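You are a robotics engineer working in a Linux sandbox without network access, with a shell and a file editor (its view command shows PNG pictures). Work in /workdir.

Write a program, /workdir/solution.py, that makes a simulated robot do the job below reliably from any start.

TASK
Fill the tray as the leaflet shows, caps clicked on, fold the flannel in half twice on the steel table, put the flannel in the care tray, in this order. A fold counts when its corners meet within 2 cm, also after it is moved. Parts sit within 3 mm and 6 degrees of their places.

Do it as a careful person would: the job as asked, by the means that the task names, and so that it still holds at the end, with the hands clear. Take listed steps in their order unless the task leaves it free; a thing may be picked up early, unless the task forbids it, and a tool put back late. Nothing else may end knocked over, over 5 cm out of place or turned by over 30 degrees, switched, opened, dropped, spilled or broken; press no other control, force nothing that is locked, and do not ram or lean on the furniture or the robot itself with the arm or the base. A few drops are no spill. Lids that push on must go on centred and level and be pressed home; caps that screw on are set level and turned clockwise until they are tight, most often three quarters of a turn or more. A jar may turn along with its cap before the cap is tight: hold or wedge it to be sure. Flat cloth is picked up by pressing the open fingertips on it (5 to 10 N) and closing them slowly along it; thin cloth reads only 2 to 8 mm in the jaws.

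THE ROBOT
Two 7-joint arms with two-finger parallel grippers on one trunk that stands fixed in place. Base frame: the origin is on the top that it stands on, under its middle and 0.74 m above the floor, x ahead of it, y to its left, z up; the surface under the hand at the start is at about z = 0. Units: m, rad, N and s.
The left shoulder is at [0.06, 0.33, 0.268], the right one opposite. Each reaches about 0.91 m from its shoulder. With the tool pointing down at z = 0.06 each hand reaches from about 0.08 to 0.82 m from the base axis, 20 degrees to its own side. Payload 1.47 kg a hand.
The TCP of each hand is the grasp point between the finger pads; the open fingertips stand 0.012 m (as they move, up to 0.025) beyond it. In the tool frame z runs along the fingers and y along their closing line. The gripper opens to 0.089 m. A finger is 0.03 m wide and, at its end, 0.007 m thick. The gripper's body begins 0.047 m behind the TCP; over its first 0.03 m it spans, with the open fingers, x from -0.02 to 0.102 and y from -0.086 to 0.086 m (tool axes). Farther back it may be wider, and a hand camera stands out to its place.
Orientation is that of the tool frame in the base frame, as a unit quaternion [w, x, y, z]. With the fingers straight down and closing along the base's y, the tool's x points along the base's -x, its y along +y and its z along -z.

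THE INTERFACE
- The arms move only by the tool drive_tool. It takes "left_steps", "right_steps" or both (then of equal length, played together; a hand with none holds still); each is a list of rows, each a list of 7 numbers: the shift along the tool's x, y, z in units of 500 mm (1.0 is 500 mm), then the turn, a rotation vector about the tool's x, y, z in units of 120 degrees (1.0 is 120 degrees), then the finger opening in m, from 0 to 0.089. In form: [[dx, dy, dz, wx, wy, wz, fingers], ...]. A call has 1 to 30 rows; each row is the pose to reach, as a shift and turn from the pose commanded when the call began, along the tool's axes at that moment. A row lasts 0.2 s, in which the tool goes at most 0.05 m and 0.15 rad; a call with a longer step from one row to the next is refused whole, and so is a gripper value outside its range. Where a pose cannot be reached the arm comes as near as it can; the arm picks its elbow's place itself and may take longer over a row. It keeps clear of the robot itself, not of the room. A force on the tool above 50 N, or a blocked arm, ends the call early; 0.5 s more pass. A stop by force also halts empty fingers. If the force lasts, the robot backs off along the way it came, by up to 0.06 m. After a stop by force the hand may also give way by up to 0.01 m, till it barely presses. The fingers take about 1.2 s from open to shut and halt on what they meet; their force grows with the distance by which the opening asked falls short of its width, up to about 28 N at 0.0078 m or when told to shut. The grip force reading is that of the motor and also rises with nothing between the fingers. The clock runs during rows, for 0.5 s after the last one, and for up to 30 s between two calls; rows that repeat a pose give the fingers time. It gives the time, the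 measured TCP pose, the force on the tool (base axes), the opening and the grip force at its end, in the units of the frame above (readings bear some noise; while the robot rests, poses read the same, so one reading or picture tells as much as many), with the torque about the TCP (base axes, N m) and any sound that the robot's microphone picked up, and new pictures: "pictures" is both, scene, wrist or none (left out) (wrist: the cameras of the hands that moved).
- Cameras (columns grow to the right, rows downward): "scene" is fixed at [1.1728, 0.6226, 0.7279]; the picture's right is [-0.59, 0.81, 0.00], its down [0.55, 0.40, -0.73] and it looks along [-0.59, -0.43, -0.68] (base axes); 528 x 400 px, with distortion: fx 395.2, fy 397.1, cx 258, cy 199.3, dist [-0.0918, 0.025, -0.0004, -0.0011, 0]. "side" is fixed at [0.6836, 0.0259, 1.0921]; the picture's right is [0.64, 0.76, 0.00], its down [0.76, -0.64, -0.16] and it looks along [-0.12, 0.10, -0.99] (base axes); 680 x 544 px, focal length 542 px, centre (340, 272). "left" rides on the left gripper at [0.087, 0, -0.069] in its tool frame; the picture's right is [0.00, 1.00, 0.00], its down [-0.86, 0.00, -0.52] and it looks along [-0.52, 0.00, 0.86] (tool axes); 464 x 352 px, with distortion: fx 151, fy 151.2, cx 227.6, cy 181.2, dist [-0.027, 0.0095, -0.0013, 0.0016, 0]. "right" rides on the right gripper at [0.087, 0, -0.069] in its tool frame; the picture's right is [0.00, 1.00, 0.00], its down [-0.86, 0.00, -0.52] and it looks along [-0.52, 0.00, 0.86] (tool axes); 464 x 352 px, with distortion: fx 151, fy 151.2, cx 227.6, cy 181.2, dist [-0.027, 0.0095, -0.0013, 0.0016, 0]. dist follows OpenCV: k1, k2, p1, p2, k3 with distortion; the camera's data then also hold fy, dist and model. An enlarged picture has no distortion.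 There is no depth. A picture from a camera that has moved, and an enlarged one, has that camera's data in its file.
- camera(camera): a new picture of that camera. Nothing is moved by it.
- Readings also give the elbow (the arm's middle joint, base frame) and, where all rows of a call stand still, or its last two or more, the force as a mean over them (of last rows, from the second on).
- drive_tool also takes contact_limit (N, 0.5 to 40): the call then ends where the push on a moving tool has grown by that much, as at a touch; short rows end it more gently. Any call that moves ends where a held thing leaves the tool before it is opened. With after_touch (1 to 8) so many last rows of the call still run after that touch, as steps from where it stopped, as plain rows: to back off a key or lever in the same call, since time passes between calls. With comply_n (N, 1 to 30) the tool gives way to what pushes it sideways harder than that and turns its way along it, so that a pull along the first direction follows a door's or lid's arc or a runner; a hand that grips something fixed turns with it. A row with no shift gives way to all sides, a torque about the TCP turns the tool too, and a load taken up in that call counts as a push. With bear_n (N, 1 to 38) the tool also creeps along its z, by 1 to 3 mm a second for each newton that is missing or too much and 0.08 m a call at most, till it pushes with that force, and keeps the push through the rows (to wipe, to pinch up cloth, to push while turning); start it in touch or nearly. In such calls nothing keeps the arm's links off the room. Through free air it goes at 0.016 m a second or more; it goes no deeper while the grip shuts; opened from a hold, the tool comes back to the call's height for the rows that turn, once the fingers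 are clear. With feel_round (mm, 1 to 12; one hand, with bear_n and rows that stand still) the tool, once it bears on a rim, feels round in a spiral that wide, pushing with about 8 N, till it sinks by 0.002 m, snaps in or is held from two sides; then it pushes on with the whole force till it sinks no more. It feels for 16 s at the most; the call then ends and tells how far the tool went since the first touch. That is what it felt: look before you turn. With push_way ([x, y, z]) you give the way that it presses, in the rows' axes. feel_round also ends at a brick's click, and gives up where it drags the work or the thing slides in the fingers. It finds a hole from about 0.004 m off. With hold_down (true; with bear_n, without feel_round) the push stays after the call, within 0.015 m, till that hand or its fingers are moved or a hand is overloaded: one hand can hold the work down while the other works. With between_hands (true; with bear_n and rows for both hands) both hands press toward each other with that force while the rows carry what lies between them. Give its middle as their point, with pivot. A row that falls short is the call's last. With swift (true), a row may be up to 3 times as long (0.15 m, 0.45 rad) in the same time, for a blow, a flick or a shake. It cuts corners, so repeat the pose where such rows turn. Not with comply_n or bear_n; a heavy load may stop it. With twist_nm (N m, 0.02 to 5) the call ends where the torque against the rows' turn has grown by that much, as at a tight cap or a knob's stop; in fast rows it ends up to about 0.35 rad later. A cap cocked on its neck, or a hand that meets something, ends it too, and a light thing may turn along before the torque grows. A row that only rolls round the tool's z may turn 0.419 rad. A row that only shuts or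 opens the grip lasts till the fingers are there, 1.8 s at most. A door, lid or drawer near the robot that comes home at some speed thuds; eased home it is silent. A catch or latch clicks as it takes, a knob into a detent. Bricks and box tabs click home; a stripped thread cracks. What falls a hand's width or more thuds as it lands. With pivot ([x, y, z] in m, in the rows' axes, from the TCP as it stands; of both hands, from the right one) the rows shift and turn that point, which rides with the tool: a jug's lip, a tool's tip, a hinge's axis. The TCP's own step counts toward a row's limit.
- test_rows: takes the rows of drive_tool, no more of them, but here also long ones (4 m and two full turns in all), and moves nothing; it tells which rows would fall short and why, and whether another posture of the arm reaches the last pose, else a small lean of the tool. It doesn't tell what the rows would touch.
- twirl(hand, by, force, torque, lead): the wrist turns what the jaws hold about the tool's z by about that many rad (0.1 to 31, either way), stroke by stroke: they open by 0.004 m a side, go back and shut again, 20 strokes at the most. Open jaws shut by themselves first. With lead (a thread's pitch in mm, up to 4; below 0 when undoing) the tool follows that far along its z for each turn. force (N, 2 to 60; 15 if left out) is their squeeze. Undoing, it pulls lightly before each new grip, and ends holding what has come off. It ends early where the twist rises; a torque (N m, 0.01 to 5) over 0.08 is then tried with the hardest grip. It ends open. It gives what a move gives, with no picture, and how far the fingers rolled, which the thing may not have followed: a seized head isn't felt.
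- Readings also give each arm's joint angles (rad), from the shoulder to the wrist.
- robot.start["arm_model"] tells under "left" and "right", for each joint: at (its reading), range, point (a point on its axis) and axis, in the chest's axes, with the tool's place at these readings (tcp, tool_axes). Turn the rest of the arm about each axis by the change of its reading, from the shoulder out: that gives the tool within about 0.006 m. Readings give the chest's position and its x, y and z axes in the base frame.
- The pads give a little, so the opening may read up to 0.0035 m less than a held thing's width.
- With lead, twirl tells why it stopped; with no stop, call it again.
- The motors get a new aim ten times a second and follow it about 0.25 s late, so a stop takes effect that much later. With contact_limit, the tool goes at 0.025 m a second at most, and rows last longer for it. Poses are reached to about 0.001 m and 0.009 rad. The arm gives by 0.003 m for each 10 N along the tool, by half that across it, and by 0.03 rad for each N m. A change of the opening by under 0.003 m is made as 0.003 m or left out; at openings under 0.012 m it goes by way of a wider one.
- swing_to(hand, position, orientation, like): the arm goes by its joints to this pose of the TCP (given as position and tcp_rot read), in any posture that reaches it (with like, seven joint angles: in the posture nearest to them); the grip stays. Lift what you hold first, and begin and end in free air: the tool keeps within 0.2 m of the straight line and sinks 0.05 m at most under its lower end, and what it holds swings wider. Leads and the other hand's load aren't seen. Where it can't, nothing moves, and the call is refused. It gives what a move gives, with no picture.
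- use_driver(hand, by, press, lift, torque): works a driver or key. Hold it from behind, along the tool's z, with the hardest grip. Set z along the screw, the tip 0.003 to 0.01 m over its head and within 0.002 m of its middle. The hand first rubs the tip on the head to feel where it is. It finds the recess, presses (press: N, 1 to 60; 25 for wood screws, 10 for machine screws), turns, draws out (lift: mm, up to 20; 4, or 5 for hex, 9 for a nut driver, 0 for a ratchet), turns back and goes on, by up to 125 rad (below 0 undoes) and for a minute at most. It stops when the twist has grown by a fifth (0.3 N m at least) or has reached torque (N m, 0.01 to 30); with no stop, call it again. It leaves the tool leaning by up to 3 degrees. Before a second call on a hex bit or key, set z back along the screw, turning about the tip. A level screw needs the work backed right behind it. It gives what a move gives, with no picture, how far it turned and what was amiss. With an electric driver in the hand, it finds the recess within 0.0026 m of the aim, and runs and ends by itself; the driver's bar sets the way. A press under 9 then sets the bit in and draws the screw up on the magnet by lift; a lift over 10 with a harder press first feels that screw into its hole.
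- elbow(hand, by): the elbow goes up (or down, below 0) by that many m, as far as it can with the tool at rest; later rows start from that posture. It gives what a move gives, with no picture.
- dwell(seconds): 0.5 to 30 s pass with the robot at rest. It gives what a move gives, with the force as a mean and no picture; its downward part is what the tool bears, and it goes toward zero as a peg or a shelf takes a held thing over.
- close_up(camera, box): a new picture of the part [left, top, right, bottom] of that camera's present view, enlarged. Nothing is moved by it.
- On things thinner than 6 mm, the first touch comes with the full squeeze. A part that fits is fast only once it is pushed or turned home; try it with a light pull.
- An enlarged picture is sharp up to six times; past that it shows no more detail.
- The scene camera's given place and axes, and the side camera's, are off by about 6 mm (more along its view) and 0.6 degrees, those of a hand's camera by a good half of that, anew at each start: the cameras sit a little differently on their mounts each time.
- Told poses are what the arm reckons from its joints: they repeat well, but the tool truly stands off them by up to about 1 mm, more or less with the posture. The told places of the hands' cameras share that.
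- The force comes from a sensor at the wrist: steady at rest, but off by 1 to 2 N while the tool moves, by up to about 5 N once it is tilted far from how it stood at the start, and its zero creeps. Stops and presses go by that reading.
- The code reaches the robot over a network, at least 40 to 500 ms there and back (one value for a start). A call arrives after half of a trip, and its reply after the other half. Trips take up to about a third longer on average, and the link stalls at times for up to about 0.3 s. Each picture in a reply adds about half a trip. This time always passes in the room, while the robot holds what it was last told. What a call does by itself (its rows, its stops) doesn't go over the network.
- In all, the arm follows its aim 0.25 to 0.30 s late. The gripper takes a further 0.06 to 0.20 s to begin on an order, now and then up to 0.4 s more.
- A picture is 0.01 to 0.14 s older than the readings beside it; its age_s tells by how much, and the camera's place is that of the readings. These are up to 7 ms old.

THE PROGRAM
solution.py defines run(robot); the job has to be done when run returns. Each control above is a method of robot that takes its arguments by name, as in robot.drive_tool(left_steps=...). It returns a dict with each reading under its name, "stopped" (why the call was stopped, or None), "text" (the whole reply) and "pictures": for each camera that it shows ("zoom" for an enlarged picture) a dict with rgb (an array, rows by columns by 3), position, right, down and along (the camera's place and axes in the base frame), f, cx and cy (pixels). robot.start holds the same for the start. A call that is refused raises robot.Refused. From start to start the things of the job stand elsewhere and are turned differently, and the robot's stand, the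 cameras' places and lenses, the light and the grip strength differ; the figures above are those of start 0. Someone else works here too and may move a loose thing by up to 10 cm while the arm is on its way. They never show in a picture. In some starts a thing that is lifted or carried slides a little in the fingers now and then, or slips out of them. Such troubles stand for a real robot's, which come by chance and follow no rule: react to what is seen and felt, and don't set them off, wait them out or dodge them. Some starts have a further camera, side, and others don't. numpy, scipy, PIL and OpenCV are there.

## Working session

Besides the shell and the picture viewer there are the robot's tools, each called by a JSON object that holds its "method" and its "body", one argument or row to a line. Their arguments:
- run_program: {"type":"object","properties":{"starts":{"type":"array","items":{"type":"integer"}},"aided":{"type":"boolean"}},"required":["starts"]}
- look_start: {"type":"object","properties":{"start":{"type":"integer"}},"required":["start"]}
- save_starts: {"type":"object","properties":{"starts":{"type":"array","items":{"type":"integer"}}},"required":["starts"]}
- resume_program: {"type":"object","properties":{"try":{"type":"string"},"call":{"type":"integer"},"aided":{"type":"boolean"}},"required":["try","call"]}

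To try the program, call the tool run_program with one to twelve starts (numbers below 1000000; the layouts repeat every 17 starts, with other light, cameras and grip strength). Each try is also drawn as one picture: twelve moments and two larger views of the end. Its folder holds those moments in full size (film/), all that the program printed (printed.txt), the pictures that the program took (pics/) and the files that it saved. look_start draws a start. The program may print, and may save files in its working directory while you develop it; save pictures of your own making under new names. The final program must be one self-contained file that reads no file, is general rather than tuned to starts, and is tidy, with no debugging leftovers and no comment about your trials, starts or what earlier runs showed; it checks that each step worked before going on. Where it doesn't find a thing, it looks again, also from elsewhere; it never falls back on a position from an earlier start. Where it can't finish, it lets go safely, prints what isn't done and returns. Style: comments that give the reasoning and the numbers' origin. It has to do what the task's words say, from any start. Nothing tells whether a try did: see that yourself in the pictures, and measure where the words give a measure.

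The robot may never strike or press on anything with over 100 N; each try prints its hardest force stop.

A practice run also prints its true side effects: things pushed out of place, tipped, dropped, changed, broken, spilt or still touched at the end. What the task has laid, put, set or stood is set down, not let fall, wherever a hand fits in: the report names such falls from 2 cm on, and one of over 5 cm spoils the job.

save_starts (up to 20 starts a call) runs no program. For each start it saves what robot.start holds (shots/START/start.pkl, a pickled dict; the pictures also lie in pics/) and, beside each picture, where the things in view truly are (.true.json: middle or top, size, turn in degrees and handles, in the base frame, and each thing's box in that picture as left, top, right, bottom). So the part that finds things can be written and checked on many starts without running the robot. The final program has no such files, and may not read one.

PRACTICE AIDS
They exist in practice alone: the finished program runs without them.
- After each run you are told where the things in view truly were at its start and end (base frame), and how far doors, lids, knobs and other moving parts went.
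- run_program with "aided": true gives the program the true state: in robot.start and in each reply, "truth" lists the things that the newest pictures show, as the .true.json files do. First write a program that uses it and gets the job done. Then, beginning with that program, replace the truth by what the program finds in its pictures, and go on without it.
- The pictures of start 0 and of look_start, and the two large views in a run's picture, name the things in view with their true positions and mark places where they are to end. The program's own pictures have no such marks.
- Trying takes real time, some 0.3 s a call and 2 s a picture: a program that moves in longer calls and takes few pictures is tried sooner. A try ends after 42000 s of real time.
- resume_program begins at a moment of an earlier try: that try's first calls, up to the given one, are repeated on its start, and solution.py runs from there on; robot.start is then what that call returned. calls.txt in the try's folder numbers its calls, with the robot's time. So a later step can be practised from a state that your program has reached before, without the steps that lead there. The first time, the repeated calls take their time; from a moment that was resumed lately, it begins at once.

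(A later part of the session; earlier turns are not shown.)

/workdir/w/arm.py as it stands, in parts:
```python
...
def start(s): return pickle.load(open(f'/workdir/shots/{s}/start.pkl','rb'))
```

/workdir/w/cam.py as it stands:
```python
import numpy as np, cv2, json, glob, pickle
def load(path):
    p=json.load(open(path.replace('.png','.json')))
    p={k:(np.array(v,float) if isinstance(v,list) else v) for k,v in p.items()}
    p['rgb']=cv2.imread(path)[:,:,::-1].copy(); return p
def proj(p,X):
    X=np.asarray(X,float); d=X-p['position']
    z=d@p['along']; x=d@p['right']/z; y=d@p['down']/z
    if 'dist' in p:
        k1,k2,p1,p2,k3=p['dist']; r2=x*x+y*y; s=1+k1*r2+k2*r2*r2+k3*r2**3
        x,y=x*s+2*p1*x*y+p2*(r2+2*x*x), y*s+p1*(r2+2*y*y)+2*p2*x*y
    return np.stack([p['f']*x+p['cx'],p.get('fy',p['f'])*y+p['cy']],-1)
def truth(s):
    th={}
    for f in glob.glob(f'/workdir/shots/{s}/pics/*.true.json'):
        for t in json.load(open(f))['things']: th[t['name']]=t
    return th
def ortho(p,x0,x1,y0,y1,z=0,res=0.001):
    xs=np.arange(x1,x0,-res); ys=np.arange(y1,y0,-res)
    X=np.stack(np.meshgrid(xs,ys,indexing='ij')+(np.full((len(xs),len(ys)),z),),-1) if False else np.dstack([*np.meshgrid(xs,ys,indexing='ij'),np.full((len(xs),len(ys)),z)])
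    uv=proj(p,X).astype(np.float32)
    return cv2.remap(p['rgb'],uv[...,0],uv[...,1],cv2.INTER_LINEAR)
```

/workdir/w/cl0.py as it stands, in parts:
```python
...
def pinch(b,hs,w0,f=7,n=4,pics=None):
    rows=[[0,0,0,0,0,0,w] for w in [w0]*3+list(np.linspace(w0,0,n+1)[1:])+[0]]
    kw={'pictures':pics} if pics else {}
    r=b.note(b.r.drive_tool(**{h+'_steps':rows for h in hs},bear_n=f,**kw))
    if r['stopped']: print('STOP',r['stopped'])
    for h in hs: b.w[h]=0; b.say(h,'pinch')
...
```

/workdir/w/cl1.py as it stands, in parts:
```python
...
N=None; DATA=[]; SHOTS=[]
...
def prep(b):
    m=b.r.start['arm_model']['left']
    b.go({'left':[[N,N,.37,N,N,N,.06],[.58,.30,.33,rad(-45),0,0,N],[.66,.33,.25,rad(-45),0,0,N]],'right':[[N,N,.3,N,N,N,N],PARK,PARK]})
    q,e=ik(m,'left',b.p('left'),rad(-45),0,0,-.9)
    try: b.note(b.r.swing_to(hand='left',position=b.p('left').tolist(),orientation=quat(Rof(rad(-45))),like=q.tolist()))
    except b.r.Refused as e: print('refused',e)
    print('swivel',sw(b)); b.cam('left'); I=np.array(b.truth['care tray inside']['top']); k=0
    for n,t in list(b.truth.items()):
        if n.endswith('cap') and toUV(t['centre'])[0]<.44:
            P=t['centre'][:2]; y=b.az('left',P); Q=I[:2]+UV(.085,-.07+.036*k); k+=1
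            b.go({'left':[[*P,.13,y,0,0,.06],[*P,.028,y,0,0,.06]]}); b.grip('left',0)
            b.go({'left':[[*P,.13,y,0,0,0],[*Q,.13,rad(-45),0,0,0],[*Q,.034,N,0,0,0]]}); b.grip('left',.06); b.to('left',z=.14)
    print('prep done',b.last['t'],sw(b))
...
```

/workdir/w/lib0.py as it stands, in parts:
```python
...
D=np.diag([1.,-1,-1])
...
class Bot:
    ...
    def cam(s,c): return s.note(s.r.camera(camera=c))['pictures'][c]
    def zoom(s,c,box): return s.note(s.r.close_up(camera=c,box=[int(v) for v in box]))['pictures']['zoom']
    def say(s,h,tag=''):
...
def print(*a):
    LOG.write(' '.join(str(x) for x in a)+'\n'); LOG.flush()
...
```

View /workdir/w/m1.png

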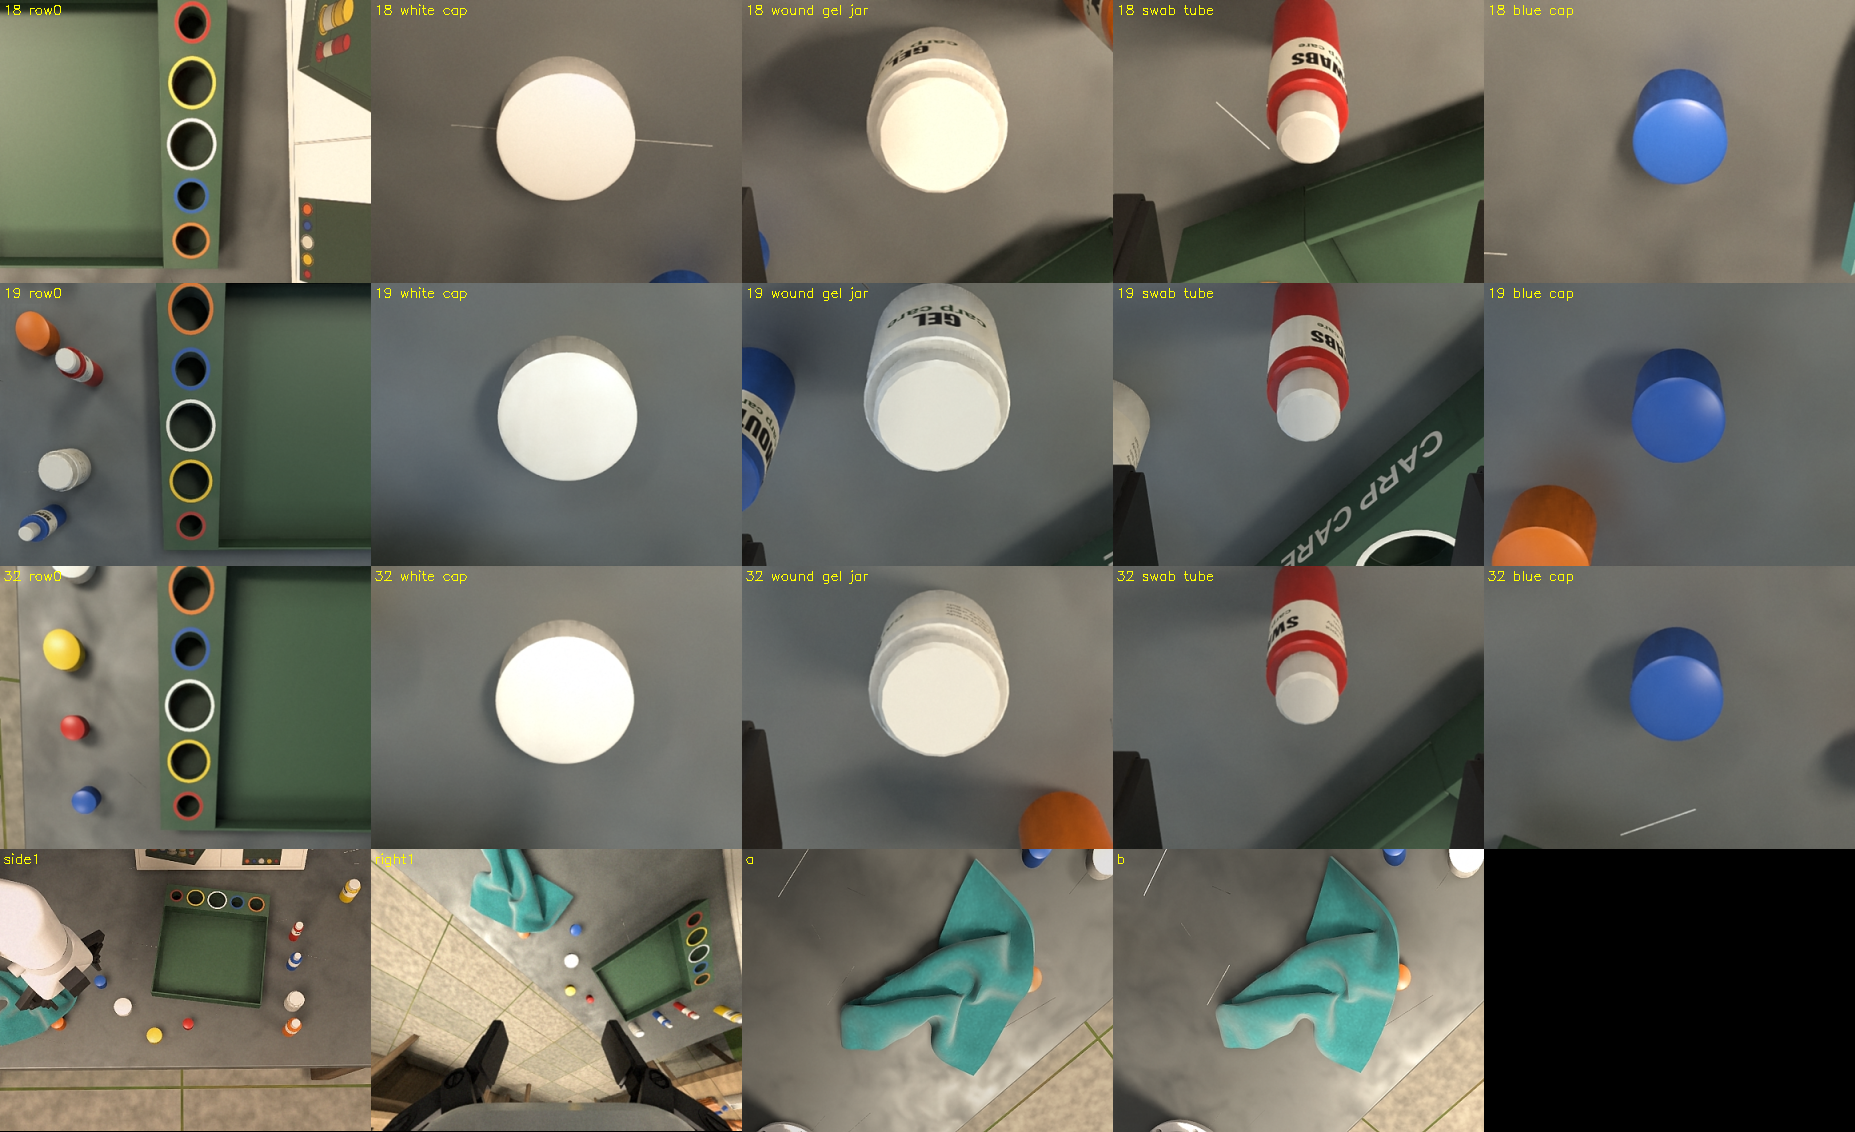

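```bash
cd /workdir
cat > w/ring.py <<'E'
import sys,pickle; sys.path.insert(0,'/workdir/w')
import numpy as np, cv2
from cam import proj
from scipy.optimize import least_squares
from scipy.spatial.transform import Rotation as Rot
np.set_printoptions(precision=4,suppress=True,linewidth=170)
def samp(im,uv):
    uv=uv.astype(np.float32); s=uv.shape[:-1]; u=uv.reshape(-1,s[-1],2); return cv2.remap(im,u[...,0],u[...,1],1,borderMode=cv2.BORDER_REPLICATE).reshape(*s,-1)
def ray(p,uv): return p['along']+(uv[...,:1]-p['cx'])/p['f']*p['right']+(uv[...,1:]-p['cy'])/p['f']*p['down']
R0=[.0162,.0142,.0202,.0182,.0122]
for s in (18,19,22,28,32,34):
    L,t=pickle.load(open(f'/workdir/runs/005_start{s}/log.pkl','rb')); tr=t['care tray']; a=np.radians(tr['yaw']); ex=np.array([np.cos(a),np.sin(a),0]); ey=np.array([-np.sin(a),np.cos(a),0]); c=np.array([*tr['centre'][:2],.034])
    obs=[]
    for d in L[6:9]:
        p=d['pic']; im=p['rgb'].astype(np.float32); V=im.max(2)
        for k in range(5):
            th=np.linspace(0,2*np.pi,48,endpoint=False); E=np.c_[np.cos(th),np.sin(th),0*th]
            C=c-.108*ey+(k-2)*.048*ex
            g=np.array([[i,j,0] for i in np.arange(-.012,.012,.001) for j in np.arange(-.012,.012,.001)])
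            sc=(samp(V,proj(p,C+g[:,None]+E*(R0[k]+.0013)))-samp(V,proj(p,C+g[:,None]+E*(R0[k]-.0013)))).mean((1,2)); C=C+g[sc.argmax()]
            uv=proj(p,C+E*(R0[k]+.004))
            if uv.min()<0 or uv[:,0].max()>463 or uv[:,1].max()>353: continue
            rr=np.arange(-.002,.0055,.0001)+R0[k]; X=C+E[:,None]*rr[None,:,None]; pr=samp(im,proj(p,X)); gr=np.linalg.norm(pr[:,4:]-pr[:,:-4],axis=2); r2=rr[2:-2]; m=r2<R0[k]+.0014
            for io,mm in enumerate((m,~m)):
                r=r2[mm][gr[:,mm].argmax(1)]; obs.append((d,k,io,proj(p,C+E*r[:,None])))
    def f(x):
        out=[]
        for d,k,io,uv in obs:
            p=d['pic']; Q=d['R']@Rot.from_rotvec(x[3:6]).as_matrix()@d['R'].T; o=p['position']+d['R']@np.r_[x[:2],0]; D=ray(p,uv)@Q.T; X=o+D*((.034+x[2]-o[2])/D[:,2])[:,None]
            C=c+x[6+2*k]*ex+x[7+2*k]*ey; out.append(np.linalg.norm((X-C)[:,:2],axis=1)-x[16+2*k+io])
        return np.concatenate(out)
    x0=np.r_[np.zeros(6),np.ravel([[(k-2)*.048,-.108] for k in range(5)]),np.ravel([[r,r+.003] for r in R0])]
    r=least_squares(f,x0,loss='soft_l1',f_scale=.0002); x=r.x
    print(s,'cam',x[:6],'mad',np.median(np.abs(r.fun)).round(5)); print('  x',x[6:16:2],'y',x[7:16:2],'ri',x[16::2],'ro',x[17::2])
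E
python3 w/ring.py
```

```text
18 cam [-0.0013 -0.0021 -0.0006  0.0007  0.0049  0.0083] mad 0.00011
  x [-0.0937 -0.048  -0.0002  0.0515  0.0971] y [-0.1084 -0.109  -0.1096 -0.1103 -0.1109] ri [0.0157 0.0136 0.0199 0.0179 0.0116] ro [0.0192 0.0172 0.0232 0.0211 0.0153]
19 cam [-0.0054  0.0003  0.0009  0.0113  0.0129 -0.0075] mad 0.00012
  x [-0.0932 -0.0478 -0.0003  0.0513  0.0966] y [-0.1101 -0.1098 -0.1095 -0.1092 -0.1089] ri [0.0157 0.0136 0.02   0.0179 0.0116] ro [0.0189 0.0171 0.023  0.021  0.0151]
22 cam [ 0.01   -0.0087  0.0143 -0.0207 -0.0337 -0.0044] mad 0.0002
  x [-0.0917 -0.0461  0.0012  0.0523  0.0978] y [-0.1078 -0.1083 -0.1086 -0.1091 -0.1096] ri [0.0158 0.0135 0.0198 0.0178 0.0116] ro [0.0191 0.017  0.0228 0.0209 0.0151]
28 cam [ 0.004  -0.0012  0.0088 -0.0093 -0.0079  0.0038] mad 0.00013
  x [-0.0923 -0.0469  0.0004  0.0516  0.0971] y [-0.1075 -0.1078 -0.108  -0.1082 -0.1084] ri [0.0157 0.0135 0.0198 0.0178 0.0116] ro [0.019  0.017  0.0229 0.0209 0.0152]
32 cam [-0.0023 -0.0014 -0.0009 -0.0015 -0.0002 -0.0002] mad 0.00011
  x [-0.0946 -0.0489 -0.0012  0.0506  0.0965] y [-0.1072 -0.1076 -0.108  -0.1086 -0.109 ] ri [0.0157 0.0136 0.0199 0.0179 0.0115] ro [0.0192 0.0172 0.0232 0.0212 0.0154]
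34 cam [-0.0036  0.0023 -0.0023  0.0073  0.0178 -0.0006] mad 0.00013
  x [-0.0944 -0.0488 -0.0007  0.0513  0.0971] y [-0.1099 -0.1095 -0.1092 -0.1088 -0.1085] ri [0.0158 0.0137 0.0201 0.018  0.0116] ro [0.0191 0.0173 0.0233 0.0213 0.0153]
```

```bash
cd /workdir; cat > w/col.py <<'E'
import sys,pickle,glob,json; sys.path.insert(0,'/workdir/w')
import numpy as np, cv2
from cam import *
res={}
def add(k,p,X):
    uv=proj(p,X); H,W=p['rgb'].shape[:2]
    if not(3<uv[0]<W-4 and 3<uv[1]<H-4): return
    c=cv2.getRectSubPix(p['rgb'].astype(np.float32),(3,3),(float(uv[0]),float(uv[1]))).mean((0,1)); h,s,v=cv2.cvtColor(c[None,None]/255,cv2.COLOR_RGB2HSV)[0,0]
    res.setdefault(k,[]).append([(h+60)%360-60,s,v])
def do(p,t):
    for n,x in t.items():
        if n.endswith('cap'): add(n,p,np.array(x['centre'])*[1,1,2])
        elif any(w in n for w in('bottle','jar','shaker','tube')):
            c=np.array(x['centre']); add(n+' top',p,c*[1,1,2]); d=(p['position']-c)*[1,1,0]
            if np.linalg.norm(d)>.4*p['position'][2]: add(n+' low',p,c*[1,1,0]+[0,0,.011]+d/np.linalg.norm(d)*.013)
        elif n=='care tray inside': add(n,p,np.array(x['top']))
        elif n=='flannel': add(n,p,np.array(x['centre']))
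for s in (18,19,22,28,32,34):
    L,t=pickle.load(open(f'/workdir/runs/005_start{s}/log.pkl','rb'))
    for d in L[:6]: do(d['pic'],t)
for s in range(17):
    for c in('scene','side','left','right'):
        f=f'/workdir/shots/{s}/pics/000_{c}.png'
        if glob.glob(f): do(load(f),{t['name']:t for t in json.load(open(f.replace('.png','.true.json')))['things']})
for k,v in sorted(res.items()):
    v=np.array(v); print(f'{k:30s}',len(v),'H',np.percentile(v[:,0],[5,20,50,80,95]).round(),'S',np.percentile(v[:,1],[5,20,50,95]).round(2),'V',np.percentile(v[:,2],[5,20,50,95]).round(2))
E
python3 w/col.py; python3 - <<'E'
import sys; sys.path.insert(0,'/workdir/w')
from arm import *
s=start(0); m=s['arm_model']['left']
for k in m: print(k,np.array(m[k]).round(3).tolist())
print([k for k in s]); print(s['text'][:600])
E
```

```text
antiseptic spray bottle low    75 H [21. 22. 24. 27. 51.] S [0.07 0.27 0.77 0.92] V [0.11 0.31 0.39 0.66]
antiseptic spray bottle top    86 H [21. 27. 38. 48. 74.] S [0.01 0.06 0.11 0.41] V [0.1  0.59 0.85 1.  ]
blue cap                       85 H [175. 220. 222. 224. 229.] S [0.07 0.29 0.46 0.64] V [0.34 0.57 0.69 0.87]
care tray inside               92 H [ 84.  96. 110. 120. 128.] S [0.19 0.22 0.25 0.3 ] V [0.3  0.33 0.39 0.53]
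flannel                        76 H [166. 171. 175. 178. 182.] S [0.29 0.42 0.5  0.61] V [0.17 0.25 0.35 0.56]
mouth drops bottle low         76 H [ 39. 213. 220. 222. 226.] S [0.04 0.16 0.5  0.72] V [0.16 0.23 0.31 0.46]
mouth drops bottle top         91 H [ 28.  35.  46. 102. 228.] S [0.02 0.05 0.09 0.3 ] V [0.16 0.42 0.73 0.99]
orange cap                     92 H [ 22.  23.  24.  28. 104.] S [0.13 0.4  0.65 0.81] V [0.14 0.74 0.9  1.  ]
red cap                        90 H [ 3.  4.  5.  7. 34.] S [0.17 0.49 0.61 0.77] V [0.39 0.62 0.75 0.98]
swab tube low                  71 H [ 4.  5.  8. 26. 53.] S [0.08 0.2  0.54 0.81] V [0.22 0.26 0.35 0.55]
swab tube top                  91 H [14. 30. 40. 50. 74.] S [0.03 0.06 0.1  0.32] V [0.28 0.56 0.82 1.  ]
white cap                      89 H [ 15.  33.  47.  69. 156.] S [0.   0.01 0.05 0.22] V [0.64 0.88 0.97 1.  ]
wound gel jar low              65 H [29. 33. 37. 47. 98.] S [0.06 0.12 0.17 0.3 ] V [0.16 0.37 0.53 0.8 ]
wound gel jar top              91 H [30. 35. 42. 54. 70.] S [0.02 0.05 0.1  0.25] V [0.2  0.78 0.9  1.  ]
wound powder shaker low        72 H [37. 42. 44. 46. 50.] S [0.17 0.6  0.82 0.93] V [0.32 0.39 0.54 0.78]
wound powder shaker top        88 H [ 31.  36.  42.  54. 120.] S [0.03 0.07 0.11 0.32] V [0.39 0.74 0.89 1.  ]
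yellow cap                     86 H [43. 46. 49. 57. 60.] S [0.13 0.42 0.58 0.78] V [0.48 0.89 0.96 1.  ]
at [0.744, -0.724, -0.43, 2.268, -0.28, 1.55, -2.722]
range [[-3.054, 3.054], [-2.025, 2.059], [-3.054, 3.054], [-0.052, 3.159], [-3.054, 3.054], [-1.658, 3.107], [-3.054, 3.054]]
point [[0.06, 0.33, 0.0], [0.06, 0.33, 0.0], [-0.083, 0.462, 0.22], [-0.042, 0.453, 0.251], [0.281, 0.333, 0.319], [0.281, 0.333, 0.319], [0.351, 0.302, 0.222]]
axis [[0.0, 0.0, -1.0], [0.678, 0.736, 0.0], [0.487, -0.449, -0.749], [0.386, 0.88, -0.276], [-0.913, 0.407, 0.02], [0.407, 0.914, -0.0], [-0.0, 0.0, 1.0]]Traceback (most recent call last):
  File "<stdin>", line 4, in <module>
numpy._core._exceptions._UFuncOutputCastingError: Cannot cast ufunc 'multiply' output from dtype('float64') to dtype('bool') with casting rule 'same_kind'
```

```bash
mkdir -p /workdir/w/src; cd /workdir/w/src; cat > a_head.py <<'E'
"""Fill the care tray, cap the bottles, fold the flannel twice and lay it in the tray.

The leaflet shows each bottle in the socket that is ringed in its colour, and then
each cap on the bottle of its colour.  The left hand does that work and its camera
does the looking; the right hand joins in for the flannel.

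A pose is [x, y, z, yaw, pitch, roll, opening].  Yaw is the heading of the hand's
camera side, and a positive pitch leans the fingers toward that side.  In a pose
that is asked for, KEEP leaves a value as it is.  Units are m, rad and N.
"""
from dataclasses import dataclass, field
from functools import cached_property

import cv2
import numpy as np
from scipy.optimize import least_squares
from scipy.spatial.transform import Rotation

rad = np.radians
KEEP = np.nan
UP = np.array([0.0, 0.0, 1.0])

# The robot, from its description.
HANDS = ("left", "right")
SHOULDER = {"left": np.array([0.06, 0.33, 0.268]), "right": np.array([0.06, -0.33, 0.268])}
CAMERA_AT = np.array([0.087, 0.0, -0.069])
CAMERA_AXES = np.array([[0, 1, 0], [-0.8557, 0, -0.5174], [-0.5174, 0, 0.8557]])
WIDE = 0.089

# The tray, measured in its own frame: x runs along the row of sockets.
TRAY_HALF = np.array([0.125, 0.1375])
DECK_Z = 0.034
FLOOR_Z = 0.004
ROW_Y = -0.109
BAY_Y = 0.0275
SOCKET_X = {"orange": -0.0940, "blue": -0.0483, "white": -0.0005, "yellow": 0.0513, "red": 0.0970}
RING_EDGES = (0.0008, 0.0041)  # a ring's inner and outer edge, beyond its bottle's radius

# The parts as stacks of cylinders (radius, bottom, top), measured in close pictures.
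BOTTLES = {
    "orange": ((0.015, 0, 0.066), (0.009, 0.066, 0.084)),
    "blue": ((0.013, 0, 0.054), (0.006, 0.054, 0.072)),
    "white": ((0.019, 0, 0.042), (0.0155, 0.042, 0.052)),
    "yellow": ((0.017, 0, 0.055), (0.013, 0.055, 0.066)),
    "red": ((0.011, 0, 0.062), (0.008, 0.062, 0.076)),
}
CAPS = {
    "orange": ((0.015, 0, 0.026),),
    "blue": ((0.013, 0, 0.024),),
    "white": ((0.020, 0, 0.016),),
    "yellow": ((0.017, 0, 0.018),),
    "red": ((0.012, 0, 0.020),),
}

# Hue (middle, half width, in degrees) and least saturation of each colour.
HUES = {
    "red": (2, 12, 0.35),
    "orange": (24, 10, 0.40),
    "yellow": (50, 15, 0.40),
    "green": (115, 40, 0.14),
    "teal": (176, 17, 0.22),
    "blue": (222, 16, 0.38),
}


class Trouble(Exception):
    """A step did not work."""


def unit(vector):
    return vector / np.maximum(np.linalg.norm(vector, axis=-1, keepdims=True), 1e-12)


def way(angle):
    return np.stack([np.cos(angle), np.sin(angle)], -1)


def heading(vector):
    return np.arctan2(vector[1], vector[0])


def across(vector):
    """The vector turned a quarter to the left."""
    return np.stack([-vector[..., 1], vector[..., 0]], -1)


def nearest_turn(angle, near, period=2 * np.pi):
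    """The angle, plus the multiple of period that brings it closest to near."""
    return near + (angle - near + period / 2) % period - period / 2


def at_height(points, z):
    points = np.asarray(points, float)[..., :2]
    return np.concatenate([points, np.broadcast_to(z, points.shape[:-1])[..., None]], -1)


def grid(*axes):
    return np.stack(np.meshgrid(*axes, indexing="ij"), -1).reshape(-1, len(axes))


def span(reach, step):
    count = int(round(reach / step))
    return np.arange(-count, count + 1) * step


def tool_axes(yaw, pitch=0.0, roll=0.0):
    down = Rotation.from_euler("z", yaw).as_matrix() * [1, -1, -1]
    return down @ Rotation.from_euler("YX", [pitch, roll]).as_matrix()


def azimuth(hand, point):
    return heading(np.asarray(point)[:2] - SHOULDER[hand][:2])


def tip_length(opening):
    """How far the fingertips stand beyond the TCP; they swing forward as they shut."""
    return np.interp(opening, [0, 0.03, 0.05, 0.07, WIDE], [0.025, 0.0248, 0.0227, 0.0185, 0.012])

E
cat > b_arms.py <<'E'

# ---------------------------------------------------------------- moving


class Arms:
    """The robot's controls, with poses in the base frame and the newest readings."""

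    def __init__(self, robot):
        self.robot = robot
        self.now = dict(robot.start)
        self.opening = {hand: min(WIDE, robot.start[hand + "_width"]) for hand in HANDS}

    def call(self, control, **arguments):
        reply = getattr(self.robot, control)(**arguments)
        self.now.update(reply)
        return reply

    def position(self, hand):
        return np.array(self.now[hand + "_position"], float)

    def axes(self, hand):
        return Rotation.from_quat(np.roll(self.now[hand + "_tcp_rot"], -1)).as_matrix()

    def joints(self, hand):
        return np.array(self.now[hand + "_joint angles"], float)

    def width(self, hand):
        return self.now[hand + "_width"]

    def pose(self, hand):
        """The present pose, with the yaw unwound as the last joint has it."""
        axes, position = self.axes(hand), self.position(hand)
        wound = azimuth(hand, position) + self.joints(hand)[6] * (1 if hand == "left" else -1)
        yaw = nearest_turn(np.arctan2(axes[0, 1], -axes[1, 1]), wound)
        pitch, roll, _ = Rotation.from_matrix(tool_axes(yaw).T @ axes).as_euler("YXZ")
        return np.array([*position, yaw, pitch, roll, self.opening[hand]])

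    def move(self, paths, step=0.045, **options):
        """Take each hand through its list of poses, on straight lines and in step.

        With a contact_limit the move may end early; any other stop is trouble.
        """
        rows = {hand: [self.pose(hand)] for hand in paths}
        for goals in zip(*paths.values()):
            legs = [np.nan_to_num(np.array(goal, float) - rows[hand][-1]) for hand, goal in zip(paths, goals)]
            need = max(max(np.linalg.norm(leg[:3]) / step, np.abs(leg[3:6]).sum() / 0.14) for leg in legs)
            count = max(1, int(np.ceil(need)))
            for hand, leg in zip(paths, legs):
                rows[hand] += list(rows[hand][-1] + np.outer(np.arange(1, count + 1) / count, leg))
        rows = {hand: np.array(poses[1:]) for hand, poses in rows.items()}
        while True:
            # A call has 30 rows at most, and its turn must stay under half a circle.
            count = min(30, *(np.sum(np.cumprod(np.abs(poses[:, 3] - self.pose(hand)[3]) < 2.7))
                              for hand, poses in rows.items()))
            steps = {hand + "_steps": self.steps(hand, poses[:count]) for hand, poses in rows.items()}
            reply = self.call("drive_tool", **steps, **options)
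            for hand, poses in rows.items():
                self.opening[hand] = poses[count - 1, 6]
                rows[hand] = poses[count:]
            if reply["stopped"] and "contact_limit" not in options:
                raise Trouble(reply["stopped"])
            if reply["stopped"] or not len(rows[hand]):
                return reply

    def steps(self, hand, poses):
        """Poses as the rows of drive_tool: shifts in 0.5 m and turns in 120 degrees."""
        position, axes = self.position(hand), self.axes(hand)
        return [np.r_[(pose[:3] - position) @ axes / 0.5,
                      Rotation.from_matrix(axes.T @ tool_axes(*pose[3:6])).as_rotvec() / rad(120),
                      np.clip(pose[6], 0, WIDE)].tolist() for pose in poses]

    def to(self, hand, xy=(KEEP, KEEP), z=KEEP, yaw=KEEP, pitch=KEEP, roll=KEEP, opening=KEEP, **options):
        return self.move({hand: [[*xy[:2], z, yaw, pitch, roll, opening]]}, **options)

    def fingers(self, hands, opening):
        for hand in hands:
            self.opening[hand] = opening
        return self.call("drive_tool", **{hand + "_steps": [[0, 0, 0, 0, 0, 0, opening]] for hand in hands})

    def forward(self, hand, joints):
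        """The TCP and the tool's axes at these joint angles, by the robot's own arm model."""
        model = self.robot.start["arm_model"][hand]
        turn, shift = np.eye(3), np.array(self.robot.start["chest position"], float)
        for point, axis, angle in zip(np.array(model["point"]), np.array(model["axis"]), joints - model["at"]):
            own = Rotation.from_rotvec(unit(axis) * angle).as_matrix()
            shift, turn = shift + turn @ (point - own @ point), turn @ own
        return turn @ model["tcp"] + shift, turn @ np.array(model["tool_axes"]).T

    def set_twist(self, hand, twist, slack=0.3):
        """Bring the upper arm's twist (third joint) back to this value, the tool staying put.

        The twist creeps with every round trip of the hand, and it decides to which
        side the elbow leans.  Returns whether the twist is now right.
        """
        joints = self.joints(hand)
        if abs(joints[2] - twist) < slack:
            return True
        position, axes = self.forward(hand, joints)

        def miss(angles, aim):
            there, turned = self.forward(hand, angles)
            return np.r_[there - position, 0.3 * Rotation.from_matrix(turned.T @ axes).as_rotvec(),
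                         0.1 * (angles[2] - aim)]

        for aim in np.linspace(joints[2], twist, 5)[1:]:
            joints = least_squares(miss, joints, args=(aim,)).x
        try:
            reply = self.call("swing_to", hand=hand, position=self.now[hand + "_position"],
                              orientation=self.now[hand + "_tcp_rot"], like=joints.tolist())
        except self.robot.Refused:
            return False
        if reply["stopped"]:
            raise Trouble(reply["stopped"])
        return abs(self.joints(hand)[2] - twist) < slack

E
cat > c_view.py <<'E'

# ---------------------------------------------------------------- pictures


class View:
    """A hand camera's picture with its geometry.

    tool is the TCP and the tool's axes when it was taken; mount is the shift and the
    turn (tool axes) by which the camera truly sits off its told place.
    """

    def __init__(self, picture, tool, mount):
        self.picture, self.tool = picture, tool
        self.rgb = np.asarray(picture["rgb"], np.float32)
        self.size = np.array(self.rgb.shape[1::-1])
        self.focal = np.array([picture["f"], picture.get("fy", picture["f"])])
        self.centre = np.array([picture["cx"], picture["cy"]])
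        self.set_mount(mount)

    def set_mount(self, mount):
        axes = self.tool[1]
        turn = Rotation.from_rotvec(axes @ mount[3:]).as_matrix()
        self.eye = self.picture["position"] + axes @ mount[:3]
        self.frame = turn @ np.array([self.picture[name] for name in ("right", "down", "along")]).T

    def project(self, points):
        seen = (points - self.eye) @ self.frame
        flat = seen[..., :2] / np.maximum(seen[..., 2:], 1e-3)
        if self.picture.get("dist") is not None:
            k1, k2, p1, p2, _ = self.picture["dist"]
            square = np.sum(flat ** 2, -1, keepdims=True)
            flat = flat * (1 + k1 * square + k2 * square ** 2 + 2 * (flat @ [p2, p1])[..., None]) + square * [p2, p1]
        return flat * self.focal + self.centre

    def pixel(self, point):
        """The size of one pixel at this point."""
        return (point - self.eye) @ self.frame[:, 2] / self.focal[0]

    def sample(self, image, points, outside=0.0):
        """The image's values where these points show."""
        where = self.project(points).astype(np.float32)
        rows = where.reshape(-1, where.shape[-2], 2)
        parts = [cv2.remap(image, rows[i:i + 30000], None, cv2.INTER_LINEAR, borderValue=(outside,) * 4)
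                 for i in range(0, len(rows), 30000)]
        return np.concatenate(parts).reshape(where.shape[:-1] + image.shape[2:])

    def shows(self, points):
        where = self.project(points)
        return np.all((where > 2) & (where < self.size - 3), -1)

    @cached_property
    def hsv(self):
        return cv2.split(cv2.cvtColor(cv2.GaussianBlur(self.rgb, (0, 0), 0.7) / 255, cv2.COLOR_RGB2HSV))

    @cached_property
    def colours(self):
        """For each colour, how well each pixel fits it, from 0 to 1."""
        hue, saturation, value = self.hsv
        lit = np.clip((value - 0.05) / 0.05, 0, 1)
        maps = {}
        for name, (middle, half, least) in HUES.items():
            off = np.abs((hue - middle + 180) % 360 - 180)
            maps[name] = np.clip((half - off) / 4 + 0.5, 0, 1) * np.clip((saturation / least - 1) * 3 + 0.5, 0, 1) * lit
        maps["white"] = np.clip((0.3 - saturation) / 0.1, 0, 1) * np.clip((value / np.median(value) - 1.1) / 0.4, 0, 1)
        return maps

    def edges(self, blur):
        """The colour gradient's outer product (xx, xy, yy); roots even out light and shade."""
        soft = cv2.GaussianBlur(np.sqrt(self.rgb / 255), (0, 0), blur)
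        dx, dy = (cv2.Sobel(soft, cv2.CV_32F, *order, scale=blur / 3.2) for order in ((1, 0), (0, 1)))
        return np.dstack([(a * b).sum(2) for a, b in ((dx, dx), (dx, dy), (dy, dy))])

    def outline_score(self, edges, outline, shifts):
        """How well an outline (points, tangents) lies on edges, for each of these shifts of it."""
        points, tangents = outline
        x, y = unit(self.project(points + 1e-3 * tangents) - self.project(points)).T
        xx, xy, yy = np.moveaxis(self.sample(edges, points + shifts[:, None]), -1, 0)
        along = np.maximum(x * x * xx + 2 * x * y * xy + y * y * yy, 0)
        over = np.sqrt(np.maximum(xx + yy - along, 0))
        # An edge of 0.15 counts half, so one bright edge cannot outweigh many faint ones.
        return np.mean(np.maximum(over - np.sqrt(along), 0) / (over + 0.15), -1)

    def fit(self, outline, reach, ways=np.eye(3)[:2]):
        """The shift along two ways, within reach, that lays an outline best on the edges."""
        pixel = self.pixel(outline[0].mean(0))
        shift, step = np.zeros(3), max(reach / 24, pixel)
        while True:
            shifts = shift + grid(span(reach, step), span(reach, step)) @ ways
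            scores = self.outline_score(self.edges(max(1.0, 0.7 * step / pixel)), outline, shifts)
            shift = shifts[scores.argmax()]
            if step < 0.3 * pixel:
                return shift, scores.max()
            reach, step = 1.5 * step, step / 4


def circle(centre, radius, count=48, axis=UP):
    """Points on a circle and its tangents there."""
    first = unit(np.cross(axis, [0.6, 0.8, 0] if abs(axis[2]) > 0.5 else UP))
    spokes = way(np.arange(count) * 2 * np.pi / count) @ np.array([first, np.cross(axis, first)])
    return centre + radius * spokes, np.cross(axis, spokes)


def joined(outlines):
    return tuple(np.concatenate(arrays) for arrays in zip(*outlines))


class Eyes:
    """The hand cameras."""

    def __init__(self, arms):
        self.arms = arms
        self.mount = {hand: np.zeros(6) for hand in HANDS}

    def tool(self, hand):
        return self.arms.position(hand), self.arms.axes(hand)

    def whole(self, hand):
        picture = self.arms.call("camera", camera=hand)["pictures"][hand]
        return View(picture, self.tool(hand), self.mount[hand])

    def expected(self, hand):
        """The geometry of a picture taken now, without taking one."""
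        position, axes = self.tool(hand)
        right, down, along = CAMERA_AXES @ axes.T
        picture = dict(self.arms.robot.start["pictures"][hand], position=position + axes @ CAMERA_AT,
                       right=right, down=down, along=along)
        return View(picture, (position, axes), self.mount[hand])

    def close(self, hand, points, margin):
        """An enlarged picture that holds these points, with a margin round them."""
        view, points = self.expected(hand), np.atleast_2d(points)
        where = view.project(np.concatenate([points + margin * side for side in np.r_[view.frame.T, -view.frame.T]]))
        low, high = np.clip(where.min(0), 0, view.size), np.clip(where.max(0), 0, view.size)
        # More than six times shows no more detail.
        half = np.clip(np.max((high - low) / view.size), 1 / 6, 1) * view.size / 2
        middle = np.clip((low + high) / 2, half, view.size - half)
        box = np.r_[middle - half, middle + half].round().astype(int).tolist()
        picture = self.arms.call("close_up", camera=hand, box=box)["pictures"]["zoom"]
        return View(picture, self.tool(hand), self.mount[hand])

E
cd /workdir; python3 - <<'E'
import pickle
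s=pickle.load(open('shots/0/start.pkl','rb')); print(list(s)); print({k:(v if k!='rgb' else v.shape) for k,v in s['pictures']['left'].items()})
L,t=pickle.load(open('runs/005_start18/log.pkl','rb')); print({k:(v if k!='rgb' else v.shape) for k,v in L[1]['pic'].items()}); print(t['leaflet'])
E
```

```text
['stopped', 'text', 't', 'left_position', 'left_tcp_rot', 'left_force', 'left_torque', 'left_width', 'left_grip_force', 'left_joint angles', 'left_elbow', 'right_position', 'right_tcp_rot', 'right_force', 'right_torque', 'right_width', 'right_grip_force', 'right_joint angles', 'right_elbow', 'chest position', 'chest axes', 'pictures', 'arm_model']
{'position': array([0.2643, 0.3024, 0.4094]), 'right': array([ 3.0e-04,  1.0e+00, -1.2e-03]), 'down': array([8.557e-01, 4.000e-04, 5.174e-01]), 'along': array([ 0.5174, -0.0012, -0.8557]), 'f': 151.0, 'cx': 227.6, 'cy': 181.2, 'fy': 151.2, 'dist': array([-0.027 ,  0.0095, -0.0013,  0.0016,  0.    ]), 'model': 'radial', 'age_s': 0.134, 'rgb': (352, 464, 3)}
{'position': array([0.7061, 0.4965, 0.4501]), 'right': array([-0.7057, -0.7085,  0.0042]), 'down': array([-0.6694,  0.6686,  0.3242]), 'along': array([-0.2326,  0.2259, -0.946 ]), 'f': 232.4, 'cx': 226.1, 'cy': 284.3, 'age_s': 0.038, 'rgb': (354, 464, 3)}
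{'name': 'leaflet', 'centre': [0.321, 0.545, 0.133], 'size': [0.42, 0.193, 0.265], 'yaw': 45.0, 'tilt': 0, 'foot_top_z': [0.0, 0.265]}
```

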